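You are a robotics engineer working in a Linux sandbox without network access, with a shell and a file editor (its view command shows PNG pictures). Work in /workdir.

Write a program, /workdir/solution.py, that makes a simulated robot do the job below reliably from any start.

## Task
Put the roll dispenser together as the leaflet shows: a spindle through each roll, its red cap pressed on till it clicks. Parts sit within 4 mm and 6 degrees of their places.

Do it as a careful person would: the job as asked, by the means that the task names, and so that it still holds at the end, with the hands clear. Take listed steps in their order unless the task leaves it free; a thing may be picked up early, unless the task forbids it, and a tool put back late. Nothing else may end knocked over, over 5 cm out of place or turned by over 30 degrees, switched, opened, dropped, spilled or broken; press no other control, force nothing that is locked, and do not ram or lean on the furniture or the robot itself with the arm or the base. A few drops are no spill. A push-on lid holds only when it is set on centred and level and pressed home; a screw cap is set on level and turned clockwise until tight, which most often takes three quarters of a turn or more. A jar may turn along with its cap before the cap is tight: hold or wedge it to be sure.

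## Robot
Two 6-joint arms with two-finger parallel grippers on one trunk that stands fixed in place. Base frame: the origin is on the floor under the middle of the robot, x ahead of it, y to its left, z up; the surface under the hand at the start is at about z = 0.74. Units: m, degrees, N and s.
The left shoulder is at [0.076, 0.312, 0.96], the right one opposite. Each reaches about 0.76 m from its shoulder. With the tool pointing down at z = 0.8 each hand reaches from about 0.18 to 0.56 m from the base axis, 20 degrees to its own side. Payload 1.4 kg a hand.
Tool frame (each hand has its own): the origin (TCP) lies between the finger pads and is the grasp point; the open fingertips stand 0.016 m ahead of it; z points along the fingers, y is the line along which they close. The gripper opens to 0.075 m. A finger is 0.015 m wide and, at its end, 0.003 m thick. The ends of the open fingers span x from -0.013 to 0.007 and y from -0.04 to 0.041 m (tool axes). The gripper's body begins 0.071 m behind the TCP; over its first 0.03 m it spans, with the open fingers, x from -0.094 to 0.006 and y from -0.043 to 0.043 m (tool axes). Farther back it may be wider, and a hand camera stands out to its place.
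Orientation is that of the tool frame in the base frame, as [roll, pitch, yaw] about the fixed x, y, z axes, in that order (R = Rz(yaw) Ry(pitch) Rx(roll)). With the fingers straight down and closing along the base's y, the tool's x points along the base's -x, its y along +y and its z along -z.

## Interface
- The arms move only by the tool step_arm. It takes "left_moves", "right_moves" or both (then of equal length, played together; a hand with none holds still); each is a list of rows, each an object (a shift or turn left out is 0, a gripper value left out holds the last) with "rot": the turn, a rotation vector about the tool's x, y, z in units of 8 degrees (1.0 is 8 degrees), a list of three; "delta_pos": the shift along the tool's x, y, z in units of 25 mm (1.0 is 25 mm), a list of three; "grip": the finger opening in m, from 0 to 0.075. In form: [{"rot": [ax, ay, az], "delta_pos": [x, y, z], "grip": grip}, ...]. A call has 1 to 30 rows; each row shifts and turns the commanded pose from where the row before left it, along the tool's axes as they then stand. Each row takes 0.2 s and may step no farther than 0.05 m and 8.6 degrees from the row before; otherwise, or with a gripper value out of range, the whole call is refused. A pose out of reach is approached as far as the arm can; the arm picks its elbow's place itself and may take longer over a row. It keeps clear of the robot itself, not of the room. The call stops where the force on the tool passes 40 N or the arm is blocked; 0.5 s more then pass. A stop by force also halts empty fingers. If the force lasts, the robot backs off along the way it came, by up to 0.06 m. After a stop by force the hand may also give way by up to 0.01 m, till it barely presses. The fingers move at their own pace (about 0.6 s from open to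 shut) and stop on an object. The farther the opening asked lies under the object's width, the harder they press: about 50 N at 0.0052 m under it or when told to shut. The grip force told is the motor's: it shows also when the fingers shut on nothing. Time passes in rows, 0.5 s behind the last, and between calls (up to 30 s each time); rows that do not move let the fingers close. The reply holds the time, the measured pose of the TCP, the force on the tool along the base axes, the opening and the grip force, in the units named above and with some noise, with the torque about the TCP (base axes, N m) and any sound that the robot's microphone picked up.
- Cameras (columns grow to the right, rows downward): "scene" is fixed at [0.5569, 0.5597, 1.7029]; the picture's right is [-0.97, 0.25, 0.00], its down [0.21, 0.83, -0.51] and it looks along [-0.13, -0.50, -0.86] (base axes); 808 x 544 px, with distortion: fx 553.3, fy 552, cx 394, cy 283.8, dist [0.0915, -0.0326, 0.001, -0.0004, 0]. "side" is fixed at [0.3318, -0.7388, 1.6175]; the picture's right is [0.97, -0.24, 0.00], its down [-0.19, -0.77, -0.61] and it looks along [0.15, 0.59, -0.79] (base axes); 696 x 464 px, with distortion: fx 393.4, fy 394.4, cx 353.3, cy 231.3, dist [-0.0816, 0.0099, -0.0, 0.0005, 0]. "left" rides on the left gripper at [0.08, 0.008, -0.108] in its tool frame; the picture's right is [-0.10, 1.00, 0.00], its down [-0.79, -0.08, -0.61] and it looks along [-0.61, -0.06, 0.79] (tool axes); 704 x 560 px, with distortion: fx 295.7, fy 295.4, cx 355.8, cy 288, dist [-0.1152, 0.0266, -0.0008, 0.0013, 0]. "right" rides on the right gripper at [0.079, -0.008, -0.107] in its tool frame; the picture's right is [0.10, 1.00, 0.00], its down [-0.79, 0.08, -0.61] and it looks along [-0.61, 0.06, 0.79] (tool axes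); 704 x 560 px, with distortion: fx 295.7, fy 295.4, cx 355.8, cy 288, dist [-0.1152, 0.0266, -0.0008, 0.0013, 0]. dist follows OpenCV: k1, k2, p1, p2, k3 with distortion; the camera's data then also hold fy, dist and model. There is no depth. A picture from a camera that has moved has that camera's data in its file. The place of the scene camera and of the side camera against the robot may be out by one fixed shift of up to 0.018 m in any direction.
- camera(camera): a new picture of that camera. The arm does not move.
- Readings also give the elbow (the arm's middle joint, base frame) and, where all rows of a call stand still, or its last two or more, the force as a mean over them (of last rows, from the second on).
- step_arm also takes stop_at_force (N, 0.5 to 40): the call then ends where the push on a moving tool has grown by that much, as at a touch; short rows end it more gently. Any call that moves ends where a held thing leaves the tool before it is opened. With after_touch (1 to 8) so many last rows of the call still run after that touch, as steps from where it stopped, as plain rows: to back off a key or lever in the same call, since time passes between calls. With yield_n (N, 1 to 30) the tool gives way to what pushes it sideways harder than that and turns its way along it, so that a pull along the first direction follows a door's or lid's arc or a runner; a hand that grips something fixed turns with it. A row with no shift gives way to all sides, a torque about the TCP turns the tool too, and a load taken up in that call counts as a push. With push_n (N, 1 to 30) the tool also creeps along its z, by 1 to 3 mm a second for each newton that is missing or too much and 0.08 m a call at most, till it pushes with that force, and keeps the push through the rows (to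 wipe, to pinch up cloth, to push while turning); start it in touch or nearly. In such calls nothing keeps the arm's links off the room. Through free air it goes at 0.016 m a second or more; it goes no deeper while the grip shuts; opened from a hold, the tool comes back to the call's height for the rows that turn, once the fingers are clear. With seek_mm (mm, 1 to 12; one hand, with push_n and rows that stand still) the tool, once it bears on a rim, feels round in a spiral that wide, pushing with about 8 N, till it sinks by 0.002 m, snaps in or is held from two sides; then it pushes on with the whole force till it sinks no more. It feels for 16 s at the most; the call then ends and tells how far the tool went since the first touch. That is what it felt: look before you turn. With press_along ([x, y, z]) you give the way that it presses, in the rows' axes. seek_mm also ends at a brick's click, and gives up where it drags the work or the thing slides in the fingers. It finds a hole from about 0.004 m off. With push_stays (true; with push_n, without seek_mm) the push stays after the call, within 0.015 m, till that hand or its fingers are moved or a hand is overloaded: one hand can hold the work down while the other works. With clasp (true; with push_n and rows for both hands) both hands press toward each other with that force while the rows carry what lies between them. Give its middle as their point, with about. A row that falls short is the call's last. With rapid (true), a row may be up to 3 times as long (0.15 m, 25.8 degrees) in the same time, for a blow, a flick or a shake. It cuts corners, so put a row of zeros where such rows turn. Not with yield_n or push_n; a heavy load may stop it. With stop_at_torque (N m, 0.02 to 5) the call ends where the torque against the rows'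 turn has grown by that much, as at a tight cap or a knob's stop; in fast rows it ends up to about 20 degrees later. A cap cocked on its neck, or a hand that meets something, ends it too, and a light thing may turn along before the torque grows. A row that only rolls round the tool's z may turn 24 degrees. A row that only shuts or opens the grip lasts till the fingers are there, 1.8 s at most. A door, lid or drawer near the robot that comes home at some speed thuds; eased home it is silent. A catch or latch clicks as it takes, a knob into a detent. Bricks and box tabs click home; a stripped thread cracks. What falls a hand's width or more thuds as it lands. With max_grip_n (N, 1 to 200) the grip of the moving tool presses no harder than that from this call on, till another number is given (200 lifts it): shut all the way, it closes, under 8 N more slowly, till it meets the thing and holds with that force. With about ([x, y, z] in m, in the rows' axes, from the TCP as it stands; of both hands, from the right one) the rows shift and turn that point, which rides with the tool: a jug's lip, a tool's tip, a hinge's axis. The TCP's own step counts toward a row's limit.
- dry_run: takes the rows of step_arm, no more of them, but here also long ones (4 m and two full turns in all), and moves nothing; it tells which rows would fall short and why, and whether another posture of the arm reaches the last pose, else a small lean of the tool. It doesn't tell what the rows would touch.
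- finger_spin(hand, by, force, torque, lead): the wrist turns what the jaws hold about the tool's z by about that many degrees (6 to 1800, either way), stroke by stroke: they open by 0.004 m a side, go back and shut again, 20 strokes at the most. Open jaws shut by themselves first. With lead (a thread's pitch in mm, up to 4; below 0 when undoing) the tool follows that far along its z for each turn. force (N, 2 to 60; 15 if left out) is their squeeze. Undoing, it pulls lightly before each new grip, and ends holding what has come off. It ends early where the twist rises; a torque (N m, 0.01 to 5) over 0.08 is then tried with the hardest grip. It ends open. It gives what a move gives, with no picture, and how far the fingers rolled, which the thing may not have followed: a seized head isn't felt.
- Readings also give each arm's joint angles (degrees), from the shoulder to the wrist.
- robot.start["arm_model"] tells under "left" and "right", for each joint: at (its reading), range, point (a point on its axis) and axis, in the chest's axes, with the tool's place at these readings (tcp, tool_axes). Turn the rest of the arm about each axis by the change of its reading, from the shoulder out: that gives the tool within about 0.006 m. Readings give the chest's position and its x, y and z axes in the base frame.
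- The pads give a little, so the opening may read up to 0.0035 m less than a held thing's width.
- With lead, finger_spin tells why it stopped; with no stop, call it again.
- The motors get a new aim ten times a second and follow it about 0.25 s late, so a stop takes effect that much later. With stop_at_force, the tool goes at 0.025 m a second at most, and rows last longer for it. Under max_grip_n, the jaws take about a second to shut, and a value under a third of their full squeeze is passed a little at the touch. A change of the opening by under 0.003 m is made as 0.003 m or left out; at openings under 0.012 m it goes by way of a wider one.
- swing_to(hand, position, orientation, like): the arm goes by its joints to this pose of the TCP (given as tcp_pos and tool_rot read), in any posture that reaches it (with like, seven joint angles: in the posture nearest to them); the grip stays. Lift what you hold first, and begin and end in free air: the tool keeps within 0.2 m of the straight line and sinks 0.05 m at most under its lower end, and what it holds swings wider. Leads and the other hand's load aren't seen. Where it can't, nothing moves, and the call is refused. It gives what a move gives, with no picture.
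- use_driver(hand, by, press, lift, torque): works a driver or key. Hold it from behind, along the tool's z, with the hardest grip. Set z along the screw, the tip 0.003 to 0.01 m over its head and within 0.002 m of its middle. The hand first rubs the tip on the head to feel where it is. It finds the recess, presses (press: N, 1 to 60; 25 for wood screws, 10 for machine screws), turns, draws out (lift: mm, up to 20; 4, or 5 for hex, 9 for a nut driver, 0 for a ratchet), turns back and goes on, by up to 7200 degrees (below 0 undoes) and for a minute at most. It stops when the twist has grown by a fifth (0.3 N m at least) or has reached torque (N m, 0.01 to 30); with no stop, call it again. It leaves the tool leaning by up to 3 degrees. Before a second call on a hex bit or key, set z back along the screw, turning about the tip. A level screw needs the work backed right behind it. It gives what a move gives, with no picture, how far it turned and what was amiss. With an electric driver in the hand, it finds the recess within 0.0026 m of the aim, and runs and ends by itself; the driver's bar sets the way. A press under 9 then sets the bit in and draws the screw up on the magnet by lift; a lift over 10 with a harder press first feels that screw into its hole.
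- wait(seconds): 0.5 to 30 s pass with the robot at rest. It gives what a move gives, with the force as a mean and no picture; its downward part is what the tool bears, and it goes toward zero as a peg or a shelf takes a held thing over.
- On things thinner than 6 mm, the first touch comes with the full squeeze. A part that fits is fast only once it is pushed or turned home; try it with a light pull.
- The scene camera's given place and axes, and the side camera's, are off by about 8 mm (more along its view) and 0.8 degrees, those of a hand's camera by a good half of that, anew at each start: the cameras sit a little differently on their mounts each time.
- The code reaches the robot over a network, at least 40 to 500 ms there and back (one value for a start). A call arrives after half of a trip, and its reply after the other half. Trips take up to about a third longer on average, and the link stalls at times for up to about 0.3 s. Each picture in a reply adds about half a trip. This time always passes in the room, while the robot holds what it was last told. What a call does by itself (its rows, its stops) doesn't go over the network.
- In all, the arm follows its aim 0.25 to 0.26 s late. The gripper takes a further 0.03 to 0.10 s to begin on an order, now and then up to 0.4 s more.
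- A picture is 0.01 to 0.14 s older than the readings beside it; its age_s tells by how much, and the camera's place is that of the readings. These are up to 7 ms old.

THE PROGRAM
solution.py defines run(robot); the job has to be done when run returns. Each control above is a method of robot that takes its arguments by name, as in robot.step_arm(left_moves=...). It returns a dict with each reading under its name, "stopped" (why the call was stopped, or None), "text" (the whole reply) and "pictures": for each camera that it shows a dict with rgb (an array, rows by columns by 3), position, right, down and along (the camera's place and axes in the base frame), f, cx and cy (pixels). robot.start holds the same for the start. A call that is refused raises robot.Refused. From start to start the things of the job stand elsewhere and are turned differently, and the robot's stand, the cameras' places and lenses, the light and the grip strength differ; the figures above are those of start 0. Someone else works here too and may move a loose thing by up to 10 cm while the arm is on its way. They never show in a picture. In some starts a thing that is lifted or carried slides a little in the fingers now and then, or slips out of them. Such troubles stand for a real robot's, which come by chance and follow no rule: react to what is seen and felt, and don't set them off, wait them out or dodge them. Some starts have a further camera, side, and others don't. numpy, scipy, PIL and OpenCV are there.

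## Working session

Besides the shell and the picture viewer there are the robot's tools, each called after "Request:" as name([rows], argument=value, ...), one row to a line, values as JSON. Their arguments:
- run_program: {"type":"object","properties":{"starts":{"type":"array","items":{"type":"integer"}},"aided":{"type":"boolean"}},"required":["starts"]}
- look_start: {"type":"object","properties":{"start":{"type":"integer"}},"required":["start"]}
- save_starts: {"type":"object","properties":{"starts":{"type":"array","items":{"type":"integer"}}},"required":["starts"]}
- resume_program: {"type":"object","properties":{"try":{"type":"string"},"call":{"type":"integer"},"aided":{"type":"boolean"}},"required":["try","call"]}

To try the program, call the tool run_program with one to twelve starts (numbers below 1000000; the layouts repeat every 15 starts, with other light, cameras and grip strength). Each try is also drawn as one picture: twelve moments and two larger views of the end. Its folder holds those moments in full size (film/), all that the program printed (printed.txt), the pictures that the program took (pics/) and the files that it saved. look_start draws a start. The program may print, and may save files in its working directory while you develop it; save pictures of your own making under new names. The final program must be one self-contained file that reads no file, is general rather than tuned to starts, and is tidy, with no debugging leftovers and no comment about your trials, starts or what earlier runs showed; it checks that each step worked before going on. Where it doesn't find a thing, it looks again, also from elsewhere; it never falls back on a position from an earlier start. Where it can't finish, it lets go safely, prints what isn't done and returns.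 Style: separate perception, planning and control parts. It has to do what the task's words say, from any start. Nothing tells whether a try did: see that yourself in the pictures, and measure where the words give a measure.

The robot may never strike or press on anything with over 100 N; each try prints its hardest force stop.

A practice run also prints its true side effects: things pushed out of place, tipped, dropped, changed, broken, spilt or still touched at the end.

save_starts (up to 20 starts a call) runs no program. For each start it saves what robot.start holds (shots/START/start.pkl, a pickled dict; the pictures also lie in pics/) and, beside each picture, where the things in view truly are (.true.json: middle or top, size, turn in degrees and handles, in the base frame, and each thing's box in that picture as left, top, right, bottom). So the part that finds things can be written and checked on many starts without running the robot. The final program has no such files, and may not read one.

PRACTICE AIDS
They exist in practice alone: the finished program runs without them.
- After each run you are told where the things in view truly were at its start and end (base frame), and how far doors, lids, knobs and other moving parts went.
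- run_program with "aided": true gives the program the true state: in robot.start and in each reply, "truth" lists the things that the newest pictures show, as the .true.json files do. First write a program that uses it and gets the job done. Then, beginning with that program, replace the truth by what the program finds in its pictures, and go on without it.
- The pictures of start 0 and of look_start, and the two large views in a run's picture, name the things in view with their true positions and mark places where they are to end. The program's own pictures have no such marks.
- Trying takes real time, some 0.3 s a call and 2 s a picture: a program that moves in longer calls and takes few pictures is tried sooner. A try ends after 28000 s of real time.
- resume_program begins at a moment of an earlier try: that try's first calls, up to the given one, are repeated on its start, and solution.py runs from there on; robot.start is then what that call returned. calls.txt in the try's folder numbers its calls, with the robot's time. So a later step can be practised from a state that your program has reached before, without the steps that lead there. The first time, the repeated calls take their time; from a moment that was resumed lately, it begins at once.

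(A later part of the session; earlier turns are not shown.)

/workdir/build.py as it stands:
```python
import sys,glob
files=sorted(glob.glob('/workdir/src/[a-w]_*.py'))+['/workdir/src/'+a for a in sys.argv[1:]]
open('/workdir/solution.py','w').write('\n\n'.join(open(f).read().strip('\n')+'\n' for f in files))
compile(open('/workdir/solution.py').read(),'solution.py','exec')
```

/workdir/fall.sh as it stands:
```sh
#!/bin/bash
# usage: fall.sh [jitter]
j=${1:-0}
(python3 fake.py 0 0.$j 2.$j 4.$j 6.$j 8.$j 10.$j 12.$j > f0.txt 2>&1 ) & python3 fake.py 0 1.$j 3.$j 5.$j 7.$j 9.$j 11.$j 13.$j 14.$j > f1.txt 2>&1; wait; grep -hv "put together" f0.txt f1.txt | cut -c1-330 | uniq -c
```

```bash
cd /workdir && cat src/j_hands.py src/i_arms.py
```

```text
# ======================================================================================
# Control: looking, taking and laying down
# ======================================================================================
PARKING = {hand: pose((0.27, 0.42 * SIDE[hand], 0.97), TOOL_DOWN) for hand in HANDS}
SURVEY = [(hand, pose((x, y * SIDE[hand], z), tool_turn(*np.multiply(angles, (SIDE[hand], 1, SIDE[hand])) * DEG)))
          for hand in ('right', 'left')
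          for x, y, z, *angles in ((0.36, 0.36, 0.95, 0, 10, 0), (0.40, 0.12, 0.93, -25, 20, 50))]


class Handler:
    """The skills that all steps of the job share."""

    def __init__(self, robot):
        self.robot, self.belief = robot, Belief()
        self.eyes, self.arms = Eyes(self.belief), Arms(robot, self.belief)
        self.fixed_cameras = [name for name in FIXED_CAMERAS if name in robot.start['pictures']]

    # ---- moving ----
    def go(self, hand, tool, opening=None, beside_other=False):
        """Brings a hand to a pose; the other one makes way unless they are to work together."""
        belief, arms, other = self.belief, self.arms, OTHER[hand]
        if arms.miss(hand, tool) < 0.015 and (opening is None or abs(opening - belief.opening[hand]) < 3 * MM):
            return arms.settle(hand, tool, points=TOOL_POINTS)
        if not beside_other and norm(belief.pose(other)[:2, 3] - tool[:2, 3]) < 0.33:
            self.park(other)
        way = arms.way_to(hand, tool, opening)
        if way is None and not beside_other:
            self.park(other)
            way = arms.way_to(hand, tool, opening)
        if way is None:
            raise Trouble(f'the {hand} hand has no clear way')
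        try:
            return arms.travel(hand, way, opening)
        except Crowded:
            if beside_other or arms.miss(other, PARKING[other]) < 0.03:
                raise
            self.park(other)
            return self.go(hand, tool, opening, beside_other=True)

    def park(self, hand):
        """Takes an empty hand out of the way; where the other arm hems it in, that one goes first."""
        try:
            self.retire(hand)
        except Crowded:
            self.retire(OTHER[hand])
            self.retire(hand)

    def retire(self, hand):
        if self.arms.miss(hand, PARKING[hand]) > 0.03 and not self.belief.load(hand):
            way = self.arms.way_to(hand, PARKING[hand])
            self.arms.travel(hand, way or [self.arms.joints_for(hand, PARKING[hand])], speed=0.19 if way else 0.08)

    def back_off(self, hand, distance=HOVER):
        """Draws the fingers back as far as the joints allow, or else upward."""
        tool = self.belief.pose(hand)
        ways = [[backed(tool, along), shifted(backed(tool, along), EZ * up)]
                for along, up in ((distance, 0), (0.03, distance - 0.03), (0.0, distance), (0.03, 0))]
        rooms = [min(self.belief.joints_for(hand, way)[1].min(), 0) for way in ways]
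        self.arms.line(hand, *ways[np.argmax(rooms)], ease=True)

    # ---- looking ----
    def look(self, camera, wanted=()):
        """Returns the things seen. A hand may still be coming to rest, so its picture is retaken if it doesn't fit."""
        seen = self.glance(camera, wanted, camera in HANDS)
        if seen is None:
            self.arms.rest(2)
            seen = self.glance(camera, wanted, False)
        return seen

    def glance(self, camera, wanted, choosy):
        picture = self.robot.camera(camera=camera)['pictures'][camera]
        return self.eyes.see(camera, picture, self.arms.reading(camera) if camera in HANDS else None, wanted, choosy)

    def look_from_afar(self):
        for hand in HANDS:
            self.park(hand)
        return set().union(*map(self.look, self.fixed_cameras))

    def free_hands(self):
        return [hand for hand in HANDS if not self.belief.load(hand)]

    def look_at(self, targets, rays, wanted=(), distances=(0.2, 0.26, 0.32)):
        """Looks at some points with a free hand's camera, along one of the rays."""
        view = plan_view(self.belief, self.free_hands(), np.array(targets), rays, distances)
        if view is None:
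            return set()
        self.go(*view, OPEN)
        return self.look(view[0], wanted)

    def look_over(self, point, wanted=(), tilts=(15, 35), distances=(0.26, 0.32)):
        """Looks down on the table round a point."""
        targets = np.r_[point[:2], TABLE] + np.vstack([np.zeros(3), lattice((-0.1, 0.1), (-0.1, 0.1), [0])])
        return self.look_at(targets, downward(np.arange(8) * np.pi / 4, tilts), wanted, distances)

    def survey(self, wanted=None):
        """Looks over the table with each free hand, which also shows how its joints' readings are off."""
        for hand, tool in SURVEY:
            if hand in self.free_hands() and not (wanted and self.belief.knows(wanted)):
                if self.belief.joints_for(hand, tool)[1] > 0 and Space(self.belief, hand).hand_gaps(tool, OPEN) > 0.02:
                    self.go(hand, tool, OPEN)
                    self.look(hand)

    def find(self, name):
        """Looks for a thing that isn't where it was believed to be, from one place after another."""
        belief = self.belief
        if (self.look_for_fallen if name in belief.fallen else self.look_for_moved)(name):
            return
        belief.forget(name)
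        self.look_from_afar()
        self.survey(name)
        if not belief.knows(name):
            belief.let_fall(name)
            raise Trouble(f'the {name} is nowhere to be seen')

    def look_for_moved(self, name):
        """Returns whether it saw the thing; a part on the frame counts as there till its place shows empty."""
        belief = self.belief
        if any(name in self.look(camera, [name]) for camera in self.fixed_cameras):
            return True
        place = belief.pose(name)[:3, 3] if belief.knows(name) else belief.lost_at.get(name)
        return place is not None and name in self.look_over(place, [name]) or belief.parent.get(name) == 'frame'

    def look_for_fallen(self, name):
        """The same for a part that may lie anyhow: the far cameras only tell where to take a near look."""
        belief = self.belief
        belief.forget(name)
        self.look_from_afar()
        belief.forget(name)
        seen_at, fell_at = belief.lost_at[name], belief.fallen[name]
        for place, tilts in ((seen_at, (0, 15)), (fell_at, (25,)), (seen_at, (35, 50))):
            belief.lost_at[name] = place
            if name in self.look_over(place, [name], tilts, (0.33, 0.38)):
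                return True
        return False

    def confirm(self, hand, name):
        """Returns whether a near look shows a thing, and else finds it; a loose cap or bar may then be upset."""
        if name in self.look(hand, [name]):
            return True
        if name in TIPPING and self.belief.parent.get(name) is None:
            self.belief.let_fall(name)
        self.find(name)
        return False

    def need(self, *names):
        for name in names:
            if not self.belief.knows(name):
                self.find(name)

    def tell_mouth(self, name):
        """Looks at a loose cap's ends till it is plain which one is open."""
        belief = self.belief
        for tilts in ((50, 60), (35, 45), (55, 65)):
            if name not in lying_about(belief, CAPS) or belief.mouth_votes[name] >= 0.6:
                return
            cap = belief.pose(name)
            azimuths = heading(cap) + np.array([-20, 0, 20, 160, 180, 200]) * DEG
            self.look_at([cap[:3, 3]], downward(azimuths, tilts), [name])
        belief.mouth_votes[name] = max(belief.mouth_votes[name], 0.6 * belief.knows(name))

    # ---- taking ----
    def approach(self, name, plan):
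        """Hovers over a thing till the plan, given the last one, agrees with what the hand's camera shows."""
        belief, choice, looked, doubted = self.belief, None, None, False
        for _ in range(7):
            self.tell_mouth(name)
            self.need(name, 'frame')
            choice = plan(choice)
            if choice is None:
                return None
            tool = pick_station(belief, name).places[choice.picks[0], 0] @ choice.grasp
            if looked == choice.hand and self.arms.miss(choice.hand, backed(tool, HOVER)) < 0.012:
                return choice.hand, tool
            self.go(choice.hand, backed(tool, HOVER), pick_station(belief, name).opening)
            looked = choice.hand
            if doubted:
                self.look(choice.hand, [name])
            else:
                doubted = not self.confirm(choice.hand, name)
        raise Trouble(f'the {name} does not stay where it is seen')

    def take(self, name, hands, grasps, targets, choose=choose_grasp):
        """Grips a thing in a way that suits the stations that it goes to; returns the hand, or None if none does."""
        belief = self.belief

        def plan(last):
            stations = [pick_station(belief, name), *targets()]
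            kept = last and keep_grasp(belief, last.hand, last.grasp, stations)
            return kept or choose(belief, hands, grasps, stations)
        ready = self.approach(name, plan)
        if ready is None:
            return None
        hand, tool = ready
        self.close_in(hand, tool, name)
        return hand

    def close_in(self, hand, tool, name):
        """Goes down onto a thing and shuts the fingers on it; where a finger lands on it, it looks and aims anew."""
        belief, arms, hold = self.belief, self.arms, HOLDS[name]
        place, opening, down = belief.pose(name)[:3, 3], belief.opening[hand], self.descend(hand, tool)
        if not down and name in self.look(hand, [name]) and norm(belief.pose(name)[:3, 3] - place) < 0.012:
            down = self.descend(hand, shifted(tool, belief.pose(name)[:3, 3] - place))
        if down and -4 * MM < arms.grip(hand, 0.0, hold.force) - hold.width < 3 * MM:
            return
        self.let_go(hand, opening)
        raise Trouble(f'the {hand} hand did not get hold of the {name}')

    def descend(self, hand, tool):
        """Returns whether the open fingers got down to the pose freely; if not, it draws them back a little."""
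        arms, near = self.arms, backed(tool, 0.03)
        arms.line(hand, near, speed=0.07)
        arms.settle(hand, near, 3 * MM)
        arms.line(hand, tool, speed=0.06)
        if arms.miss(hand, tool) < 7 * MM:
            arms.settle(hand, tool)
            if arms.thrust(hand) < 15:
                return True
        arms.line(hand, near, ease=True)
        return False

    def lift(self, hand, name, height=0.06):
        self.belief.grasped(name, hand)
        tool = self.belief.pose(hand)
        if self.belief.joints_for(hand, shifted(tool, EZ * height))[1] > 0:
            self.arms.line(hand, shifted(tool, EZ * 0.02), shifted(tool, EZ * height), speed=0.07)
        else:
            self.arms.line(hand, shifted(backed(tool, 0.01), EZ * 0.01), backed(tool, height), speed=0.07)

    def fetch(self, name, targets):
        """Takes a thing up for fitting; one that lies awkwardly is first laid down elsewhere."""
        for _ in range(3):
            hand = self.take(name, *FITTING[name], targets)
            if hand:
                self.lift(hand, name)
                return hand
            self.shift(name, [self.belief.pose('frame')], targets())
        raise Trouble(f'no grasp fits the {name}')

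    def shift(self, name, sites, targets=()):
        """Lays a thing down properly at a free spot that is clear of the frame's work at the sites."""
        belief = self.belief
        if is_upset(belief, name):
            if self.carry(name, TIPPING[name].grasps, lambda: tipping_station(belief, name), TIPPING[name].press):
                return
        if not self.carry(name, SHIFTING[name], lambda: spot_station(belief, name, sites, targets)):
            self.hook(name)

    def carry(self, name, grasps, station, press=0.002):
        """Takes a thing to one of the station's spots; returns whether a grasp allowed for that."""
        spots = station()
        hand = self.take(name, HANDS, grasps, lambda: [spots], any_grasp)
        if hand:
            self.lift(hand, name)
            self.lay_down(hand, station(), press)
        return bool(hand)

    def hook(self, name):
        """Draws a thing that no grasp reaches nearer with the shut fingers."""
        for step in range(3):
            plan = plan_hook(self.belief, name)
            if plan is None:
                raise Trouble(f'the {name} is out of reach')
            hand, first, last = plan
            if step and self.arms.miss(hand, backed(first, HOVER)) < 0.012:
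                break
            self.go(hand, backed(first, HOVER), OPEN)
            self.look(hand, [name])
        self.go(hand, backed(first, HOVER), OPEN)
        self.arms.grip(hand, 0.0)
        self.arms.line(hand, backed(first, 0.03), first, speed=0.05)
        self.arms.settle(hand, first)
        self.arms.line(hand, last, speed=0.04)
        self.arms.line(hand, shifted(last, (first - last)[:3, 3] * 0.1))
        self.back_off(hand)
        self.belief.forget(name)
        self.find(name)

    # ---- laying down ----
    def route(self, hand, station):
        """The station's row of poses that suits the way in which the hand holds its load."""
        name = self.belief.load(hand)
        choice = keep_grasp(self.belief, hand, upright_grasp(self.belief.local[name]), [station])
        if choice is None:
            raise Trouble(f'the {name} cannot be brought there as it is held')
        return station.places[choice.picks[0]]

    def tool_for(self, hand, place):
        """The tool's pose that brings its load to a place."""
        return place @ upright_grasp(self.belief.local[self.belief.load(hand)])

    def lay_down(self, hand, spots, press=0.002):
        belief, name = self.belief, self.belief.load(hand)
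        spot, above = self.route(hand, spots)
        self.go(hand, self.tool_for(hand, above))
        self.look(hand)
        self.arms.line(hand, self.tool_for(hand, shifted(spot, EZ * 0.012)))
        self.arms.line(hand, self.tool_for(hand, shifted(spot, EZ * -press)), speed=0.04)
        belief.laid_down(name)
        self.let_go(hand, spots.opening)
        self.confirm(hand, name)

    def let_go(self, hand, opening):
        self.arms.grip(hand, opening)
        self.back_off(hand)
# ======================================================================================
# Control
# ======================================================================================
class Trouble(Exception):
    """A step didn't work; the message says what was seen or felt."""


class Crowded(Trouble):
    """The robot kept a hand short of its aim, as it does to keep the arms apart."""


Push = namedtuple('Push', 'force point')
NO_PUSH = Push(np.zeros(3), np.zeros(3))
TOOL_POINTS = ((0, 0, 0), (0.05, 0, 0), (0, 0.05, 0))


def lead_for(push, q):
    """The angles by which the motors have to lead the joints for the tool to exert a push."""
    T, points, axes = chain(q)
    return np.cross(axes, apply(T, push.point) - points) @ push.force / JOINT_STIFFNESS


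def within_limits(q):
    return np.clip(q, JOINT_LOW + (0, 0, ELBOW_KINK, 0, 0, 0), JOINT_HIGH)


class Arms:
    """Moves the tools to where they truly are to be, and keeps the belief's readings fresh.

    The joints are springs: to bear a load, each motor's aim has to lead its joint by some angle.
    A stretched arm follows its readings less well, so it moves slowly.
    """
    ROW_TIME, ROW_TURN, ROW_SHIFT, STRETCHED = 0.2, 8 * DEG, 0.025, ELBOW_KINK + 30 * DEG

    def __init__(self, robot, belief):
        self.robot, self.belief = robot, belief
        self.push, self.clicks = dict.fromkeys(HANDS, NO_PUSH), 0
        self.take(robot.start)
        self.aim = dict(belief.read_joints)

    def take(self, reply):
        self.reply = reply
        heard = str(reply.get('heard'))
        self.clicks += ('snap' in heard or 'click' in heard) - ('pop' in heard)
        for hand in HANDS:
            self.belief.set_reading(hand, self.reading(hand))
            self.belief.opening[hand] = reply[f'{hand}_width']

    def reading(self, hand):
        R = Rotation.from_euler('xyz', self.reply[f'{hand}_tool_rot'], degrees=True).as_matrix()
        return pose(self.reply[f'{hand}_tcp_pos'], R)

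    def thrust(self, hand):
        """The force that pushes the tool back along its fingers."""
        return -self.reading(hand)[:3, 2] @ self.reply[f'{hand}_wrist_force']

    def give(self, hand, force):
        """How far the aim has to lie beyond what the tool touches for it to press with this force."""
        lead = lead_for(Push(force, np.zeros(3)), self.belief.read_joints[hand])
        return lead ** 2 @ JOINT_STIFFNESS / norm(force)

    def spare_lead(self, hand):
        """The lead beyond what the hand's push takes, which friction and unknown loads take up."""
        q = self.belief.read_joints[hand]
        return self.aim[hand] - q - lead_for(self.push[hand], q)

    def aims(self, hand, joints, speed, ease=False):
        """The motors' aims, row by row, that go through these true joint angles; with ease they shed the spare lead."""
        way = np.vstack([self.belief.joints(hand), *joints]) - self.belief.local[f'joints {hand}']
        way = np.vstack([way[0], *(joint_line(a, b, 2 * DEG) for a, b in zip(way, way[1:]))])
        spare = np.outer(np.linspace(1, 1 - ease, len(way)), self.spare_lead(hand))
        way += [lead_for(self.push[hand], q) for q in way] + spare
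        way[1:] = within_limits(way[1:])
        poses = [chain(q)[0] for q in way]
        twists = np.array([twist_between(a, b) for a, b in zip(poses, poses[1:])])
        turns = np.maximum(norm(twists[:, 3:], axis=1), 0.9 * np.abs(np.diff(way, axis=0)).max(1))
        paces = np.minimum(speed / 0.15, np.where(way[1:, 2] < self.STRETCHED, 0.33, 1))
        shares = np.maximum(norm(twists[:, :3], axis=1) / (speed * self.ROW_TIME), turns / (self.ROW_TURN * paces))
        clock = np.r_[0, np.cumsum(shares + 1e-9)]
        ticks = np.linspace(0, clock[-1], int(clock[-1]) + 2)[1:]
        return list(np.transpose([np.interp(ticks, clock, q) for q in way.T]))

    def rows(self, hand, aims):
        poses = [chain(q)[0] for q in [self.aim[hand], *aims]]
        steps = [inverse(a) @ b for a, b in zip(poses, poses[1:])]
        return [{'rot': list(turn_vector(step[:3, :3]) / self.ROW_TURN),
                 'delta_pos': list(step[:3, 3] / self.ROW_SHIFT)} for step in steps]

    def play(self, aims, grips=None, **options):
        """Moves the hands through rows of aims of one length; returns the trouble that cut this short, if any."""
        for first in range(0, len(next(iter(aims.values()))), 30):
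            moves = {f'{hand}_moves': self.rows(hand, own[first:first + 30]) for hand, own in aims.items()}
            for hand, opening in (grips or {}).items():
                moves[f'{hand}_moves'][0]['grip'] = opening
            try:
                self.take(self.robot.step_arm(**moves, **options))
            except self.robot.Refused as refusal:
                raise Trouble(f'a move was refused: {refusal}') from None
            stopped = self.reply['stopped']
            short = [hand for hand in aims if f'{hand} hand out of reach' in self.reply['text']]
            if stopped:
                self.push.update(dict.fromkeys(aims, NO_PUSH))
                self.rest(1)
            for hand, own in aims.items():
                q = self.belief.read_joints[hand]
                self.aim[hand] = q + lead_for(self.push[hand], q) if stopped or hand in short else own[:first + 30][-1]
            self.check_loads()
            if stopped or short:
                return Trouble(f'a move was {stopped}') if stopped else Crowded(f'the {short[0]} hand was kept short')
        return None

    def rest(self, seconds):
        self.take(self.robot.wait(seconds=seconds))

    def check_loads(self):
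        for hand in HANDS:
            load = self.belief.load(hand)
            if load and self.belief.opening[hand] < 0.6 * HOLDS[load].width:
                self.belief.let_fall(load)
                raise Trouble(f'the {load} is no longer in the {hand} hand')

    def joints_for(self, hand, tools):
        joints, room = self.belief.joints_for(hand, tools)
        if np.min(room) < min(self.belief.joints_for(hand, self.belief.pose(hand))[1], 0) - 1.5 * DEG:
            raise Trouble(f'the {hand} hand cannot reach there')
        return joints

    def way_to(self, hand, tool, opening=None):
        return plan_way(self.belief, hand, self.joints_for(hand, tool), max(self.belief.opening[hand], opening or 0))

    def travel(self, hand, way, opening=None, speed=0.19):
        """Goes through the air along a planned way."""
        empty = not self.belief.load(hand)
        trouble = self.play({hand: self.aims(hand, way, speed, empty)}, None if opening is None else {hand: opening})
        if trouble and self.miss(hand, self.belief.tool_at(hand, way[-1])) > 0.025:
            raise trouble
        if empty:
            self.drop_stale_lead(hand)

    def drop_stale_lead(self, hand):
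        """A stop shifts the aim by an unknown amount; a light hand in free air shows where it has got to."""
        if np.abs(self.spare_lead(hand)).max() > 1.2 * DEG:
            self.aim[hand] = self.belief.read_joints[hand]

    def line(self, hand, *tools, speed=0.08, ease=False):
        """Goes along straight lines through the poses."""
        corners = [self.belief.pose(hand), *tools]
        poses = [T for a, b in zip(corners, corners[1:]) for T in line_of_poses(a, b, 0.01)]
        trouble = self.play({hand: self.aims(hand, self.joints_for(hand, poses), speed, ease)})
        if trouble and not (isinstance(trouble, Crowded) and self.miss(hand, tools[-1]) < 3 * MM):
            raise trouble

    def miss(self, hand, tool, points=TOOL_POINTS):
        """How far the worst of these points of the tool's frame is from where the pose would have it."""
        return norm(apply(self.belief.pose(hand), points) - apply(tool, points), axis=1).max()

    def settle(self, hand, tool, tolerance=1.5 * MM, points=TOOL_POINTS[:1]):
        """Works off what the soft joints fall short by."""
        for _ in range(3):
            if self.miss(hand, tool, points) > tolerance:
                self.line(hand, tool)

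    def aim_for(self, hand, push):
        q = self.belief.read_joints[hand]
        return within_limits(q + self.spare_lead(hand) + lead_for(push, q))

    def can_keep(self, pushes):
        """Whether the aims stay so near to the tools that the robot doesn't take the arms for blocked."""
        return all(norm((chain(self.aim_for(hand, push))[0] - chain(self.belief.read_joints[hand])[0])[:3, 3]) < 0.092
                   for hand, push in pushes.items())

    def have_room(self, pushes):
        """Whether the joints' ranges allow for the leads that the pushes take."""
        aims = np.array([q + lead_for(pushes[hand], q) for hand, q in self.belief.read_joints.items()])
        return np.abs(aims - within_limits(aims)).max() < 3 * DEG

    def exert(self, pushes, sharply=False):
        """Changes the hands' pushes (forces in the base frame, at points of the tools) without moving them."""
        goals = {hand: self.aim_for(hand, push) for hand, push in pushes.items()}
        count = int(max(norm(goals[hand] - self.aim[hand]) for hand in goals) / ((23 if sharply else 2.5) * DEG)) + 1
        self.push.update(pushes)
        aims = {hand: list(np.linspace(self.aim[hand], goals[hand], count + 1)[1:]) for hand in goals}
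        trouble = self.play(aims, rapid=sharply)
        return self.check_pushes() or trouble

    def check_pushes(self):
        """The robot may give up strong pushes without a word; the forces show what is left of them."""
        ways = {hand: unit(push.force) for hand, push in self.push.items() if push.force.any()}
        felt = {hand: -way @ self.reply[f'{hand}_wrist_force'] for hand, way in ways.items()}
        asked = sum(norm(push.force) for push in self.push.values())
        if asked < 20 or sum(felt.values()) > 0.6 * asked:
            return None
        for hand, way in ways.items():
            q, self.push[hand] = self.belief.read_joints[hand], Push(way * felt[hand], self.push[hand].point)
            self.aim[hand] = q + lead_for(self.push[hand], q)
        return Trouble('the robot gave the push up')

    def relax(self):
        """Ends the pushes, after a small first step that shows whether they have been kept up."""
        for share in (0.88, 0.0):
            self.exert({hand: Push(share * push.force, push.point) for hand, push in self.push.items()})

    def grip(self, hand, opening, force=200):
        self.play({hand: [self.aim[hand]]}, {hand: opening}, max_grip_n=force)
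        return self.belief.opening[hand]
```

```bash
cd /workdir && time timeout 550 ./fall.sh 0; awk 'length>120{print FILENAME": "FNR}' src/[a-w]_*.py
```

```text
      1 == 0: t 515 calls 267 pics 51 compute 16 (worst 9.6) real~24 min frame [395.  40.] -84 takes 15 {('seat_roll', 'right', 'frame'): -0.3}
      1 == 2: t 482 calls 253 pics 48 compute 9 (worst 4.9) real~23 min frame [365.  40.] -84 takes 14 {('fit_bar', 'bar', 'frame'): -0.9}
      1 == 4: t 536 calls 279 pics 54 compute 15 (worst 5.9) real~25 min frame [ 425. -160.] -90 takes 16 
      1 == 6: t 509 calls 265 pics 51 compute 10 (worst 4.2) real~24 min frame [365. 240.] -72 takes 15 {('fit_bar', 'bar', 'frame'): -0.9}
      1 == 8: t 585 calls 303 pics 59 compute 20 (worst 8.3) real~27 min frame [425. 340.] -108 takes 18 
      1 == 10: t 585 calls 303 pics 60 compute 15 (worst 3.7) real~27 min frame [365. 340.] -96 takes 18 
      1 == 12: t 473 calls 252 pics 48 compute 10 (worst 5.4) real~23 min frame [380.  60.] -72 takes 14 
      1 == 1: t 565 calls 290 pics 57 compute 13 (worst 4.5) real~27 min frame [440. 300.] -108 takes 17 
      1 == 3: t 522 calls 273 pics 53 compute 10 (worst 3.9) real~25 min frame [335. 140.] -90 takes 15 {('hook', 'right', 'bar'): -1.2, ('fit_bar', 'bar', 'frame'): -0.9}
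      1 == 5: t 537 calls 280 pics 53 compute 15 (worst 9.1) real~25 min frame [ 350. -180.] -78 takes 16 
      1 == 7: t 507 calls 266 pics 51 compute 9 (worst 4.0) real~24 min frame [440. 100.] -72 takes 15 {('fit_cap', 'left', 'spindle 1'): -0.4}
      1 == 9: t 503 calls 264 pics 51 compute 9 (worst 4.8) real~24 min frame [380. 100.] -102 takes 15 
      1 == 11: t 571 calls 291 pics 57 compute 24 (worst 9.1) real~27 min frame [ 365. -220.] -114 takes 17 {('shift', 'right', 'table'): -0.2}
      1 == 13: t 471 calls 253 pics 48 compute 7 (worst 3.5) real~22 min frame [425. 100.] -78 takes 14 {('fit_bar', 'bar', 'frame'): -0.7}
      1 == 14: t 615 calls 311 pics 60 compute 20 (worst 6.6) real~29 min frame [ 470. -140.] -96 takes 18 {('fit_bar', 'bar', 'frame'): -0.7}
real	2m1.145s
user	3m33.934s
sys	0m11.415s
```

```bash
cd /workdir && rm -rf old/src_q && cp -r src old/src_q && python3 build.py && cp solution.py old/clean_q.py && cat src/x_dev.py | head -110 && python3 build.py x_dev.py && grep -n "^RESUME" solution.py
```

```text
import pickle, time, os, traceback
np.set_printoptions(precision=1, suppress=True, linewidth=200)
TW = np.array([MM]*3+[DEG]*3)
KIND={'dispenser frame':['frame'],'spindle rest':['rest'],'food bag refill':['green roll'],'cling film refill':['white roll'],'baking paper refill':['brown roll'],'guide bar':['bar'],'spindle':list(SPINDLES),'end cap':list(CAPS)}
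TRACE = open('trace.txt', 'w')
def say(*a):
    print(*a, file=TRACE, flush=True)
class Recorder:
    def __init__(self, robot):
        self.robot, self.start, self.Refused, self.calls = robot, robot.start, robot.Refused, 0
        self.file = open('log.pkl', 'wb'); pickle.dump(('start', {}, robot.start), self.file); self.truth = robot.start.get('truth')
    def __getattr__(self, name):
        def call(**kw):
            r = getattr(self.robot, name)(**kw); self.calls += 1
            pickle.dump((name, kw, r), self.file); self.file.flush()
            if name == 'camera': self.truth = r.get('truth')
            return r
        return call
def short(n): return n.replace('spindle ', 's').replace(' roll', '').replace('ap ', '')
def compare(B, TR, names=THINGS):
    out = []
    for n in names:
        if not B.knows(n): out.append(short(n)+':-'); continue
        T = B.pose(n); c = [t for t in TR or [] if n in KIND.get(t['name'], []) and 'centre' in t]
        if not c: out.append('%s:(%d,%d,%d/%d)' % (short(n), *(T[:3, 3]/MM).round(), round(heading(T)/DEG))); continue
        t = min(c, key=lambda t: norm(t['centre'][:2]-T[:2, 3])); yaw = t['yaw']-(90 if n in SPINDLES+CAPS else 0)
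        d = (apply(T, (0, 0, .029 if n == 'frame' else .012 if n == 'rest' else 0))-t['centre'])/MM
        out.append('%s:%d,%d,%d/%d' % (short(n), *d.round(), round(wrap(heading(T)/DEG-yaw, 180 if n in ROLLS+('bar', 'rest') else 360))))
    return ' '.join(out)
def stack():
    return [f.name for f in traceback.extract_stack() if f.filename.endswith('solution.py') or f.filename == '<string>']
class DevArms(Arms):
    drop = None   # rows of carrying left till the load is let fall
    def play(self, aims, grips=None, **options):
        try:
            hand = next(iter(aims)); load = self.belief.load(hand)
            if self.drop is not None and load and load != 'frame' and len(aims) == 1 and not grips and not norm(self.push[hand].force):
                own = aims[hand]
                if self.drop >= len(own): self.drop -= len(own)
                else:
                    k = self.drop; self.drop = None
                    if k > 27: super().play({hand: own[:k - 5]}); own = own[k - 5:]; k = 5
                    rows = self.rows(hand, own[:k + 2]); rows[k]['grip'] = min(OPEN, self.belief.opening[hand] + 0.016)
                    self.take(self.robot.step_arm(**{hand + '_moves': rows})); self.aim[hand] = self.belief.read_joints[hand]
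                    self.take(self.robot.wait(seconds=0.5))
                    say('DROP', load, 'at', (self.belief.pose(load)[:3, 3] / MM).round())
                    self.belief.opening[hand] = 0.0
                    self.check_loads()
            return super().play(aims, grips, **options)
        finally:
            r, B = self.reply, self.belief
            for h in aims:
                load = B.load(h); rel = ''
                if load and load != 'frame' and B.knows('frame'):
                    T = B.relative(load, 'frame')[0]
                    if norm(T[:3, 3]) < 0.32:
                        rel = 'on frame %s %s' % (apply(T, (-.133, 0, 0) if load in SPINDLES else (-.09, 0, 0) if load not in CAPS else (0, 0, 0))/MM, apply(T, (.111, 0, 0))/MM if load in SPINDLES else apply(T, (.09, 0, 0))/MM if load not in CAPS else T[:3, 0]/DEG)
                say('  %d t%.0f %s %s n%d at%s F%s w%.1f lead%s push%.0f' % (self.robot.calls, r['time'], '>'.join([f.name for f in traceback.extract_stack()][-4:-1]), h[0].upper(), len(aims[h]), (B.pose(h)[:3, 3]/MM).round().astype(int), np.round(r[h+'_wrist_force']).astype(int), r[h+'_width']/MM, np.round(self.spare_lead(h)/DEG).astype(int), norm(self.push[h].force)), rel, r['stopped'] or '', r.get('heard') or '')
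class DevJob(Job):
    def __init__(self, robot):
        super().__init__(Recorder(robot))
        self.arms = DevArms(self.robot, self.belief)
        self.steps_run = 0
    def state(self):
        return ({k: v for k, v in self.belief.__dict__.items() if k != 'shapes'}, {k: v for k, v in self.eyes.__dict__.items() if k != 'belief'},
                {'aim': self.arms.aim, 'push': {h: tuple(p) for h, p in self.arms.push.items()}}, {k: v for k, v in self.__dict__.items() if k not in ('robot', 'belief', 'eyes', 'arms') and not callable(v)})
    def load(self, path):
        b, e, a, j = pickle.load(open(path, 'rb')); self.belief.__dict__.update(b); self.eyes.__dict__.update(e); self.arms.aim = a['aim']; self.__dict__.update(j)
        self.begin = lambda: None
    def glance(self, camera, wanted, choosy):
        picture = self.robot.camera(camera=camera)['pictures'][camera]
        pickle.dump(self.state()+(wanted,), open('pre%d.pkl' % self.robot.calls, 'wb'))
        before, t = set(self.belief.known()), time.process_time()
        seen = self.eyes.see(camera, picture, self.arms.reading(camera) if camera in HANDS else None, wanted, choosy)
        if seen is None: say('%d RETAKE %s %.1fs' % (self.robot.calls, camera, time.process_time()-t)); return None
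        B = self.belief; lost = [n for n in before if not B.knows(n)]
        say('%d LOOK %s by %s %.1fs' % (self.robot.calls, camera, traceback.extract_stack()[-3].name, time.process_time()-t), compare(B, self.robot.truth, [n for n in THINGS if n in seen and n != 'leaflet']),
            *(['MISSED', n] for n in wanted if n not in seen), *(['LOST', n] for n in lost))
        return seen
    def attempt(self, work, *a):
        try:
            work(*a); return True
        except Exception as trouble:
            say('TROUBLE', repr(trouble), [f.name for f in traceback.extract_tb(trouble.__traceback__)]); print('Setback', repr(trouble), 'call', self.robot.calls)
            if not isinstance(trouble, Trouble): say(traceback.format_exc())
            self.troubles = getattr(self, 'troubles', 0) + 1
            if self.troubles > MOST_TROUBLES: raise Enough(str(trouble))
            return False
def traced(name):
    def method(self, *a, **k):
        pickle.dump(self.state(), open('step%d.pkl' % self.robot.calls, 'wb'))
        say('==== %s%s after call %d t%.0f' % (name, a, self.robot.calls, self.arms.reply['time']))
        return getattr(Job, name)(self, *a, **k)
    return method
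for _name in ('look_for_fallen', 'place_frame', 'seat_roll', 'adjust', 'fit_spindle', 'fit_cap', 'fit_bar', 'inspect'):
    setattr(DevJob, _name, traced(_name))
RESUME, MOST_TROUBLES = None, 9
class Enough(Exception): pass
def run(robot):
    job = DevJob(robot)
    if RESUME: job.load(RESUME)
    try: job.run()
    except Exception: traceback.print_exc(limit=-5); say(traceback.format_exc())
    say('END', job.robot.calls, compare(job.belief, job.robot.truth))
    for n in job.belief.children('frame'): say('   ', n, job.belief.local[n][:3, 3]/MM)
3193:RESUME, MOST_TROUBLES = None, 9
```

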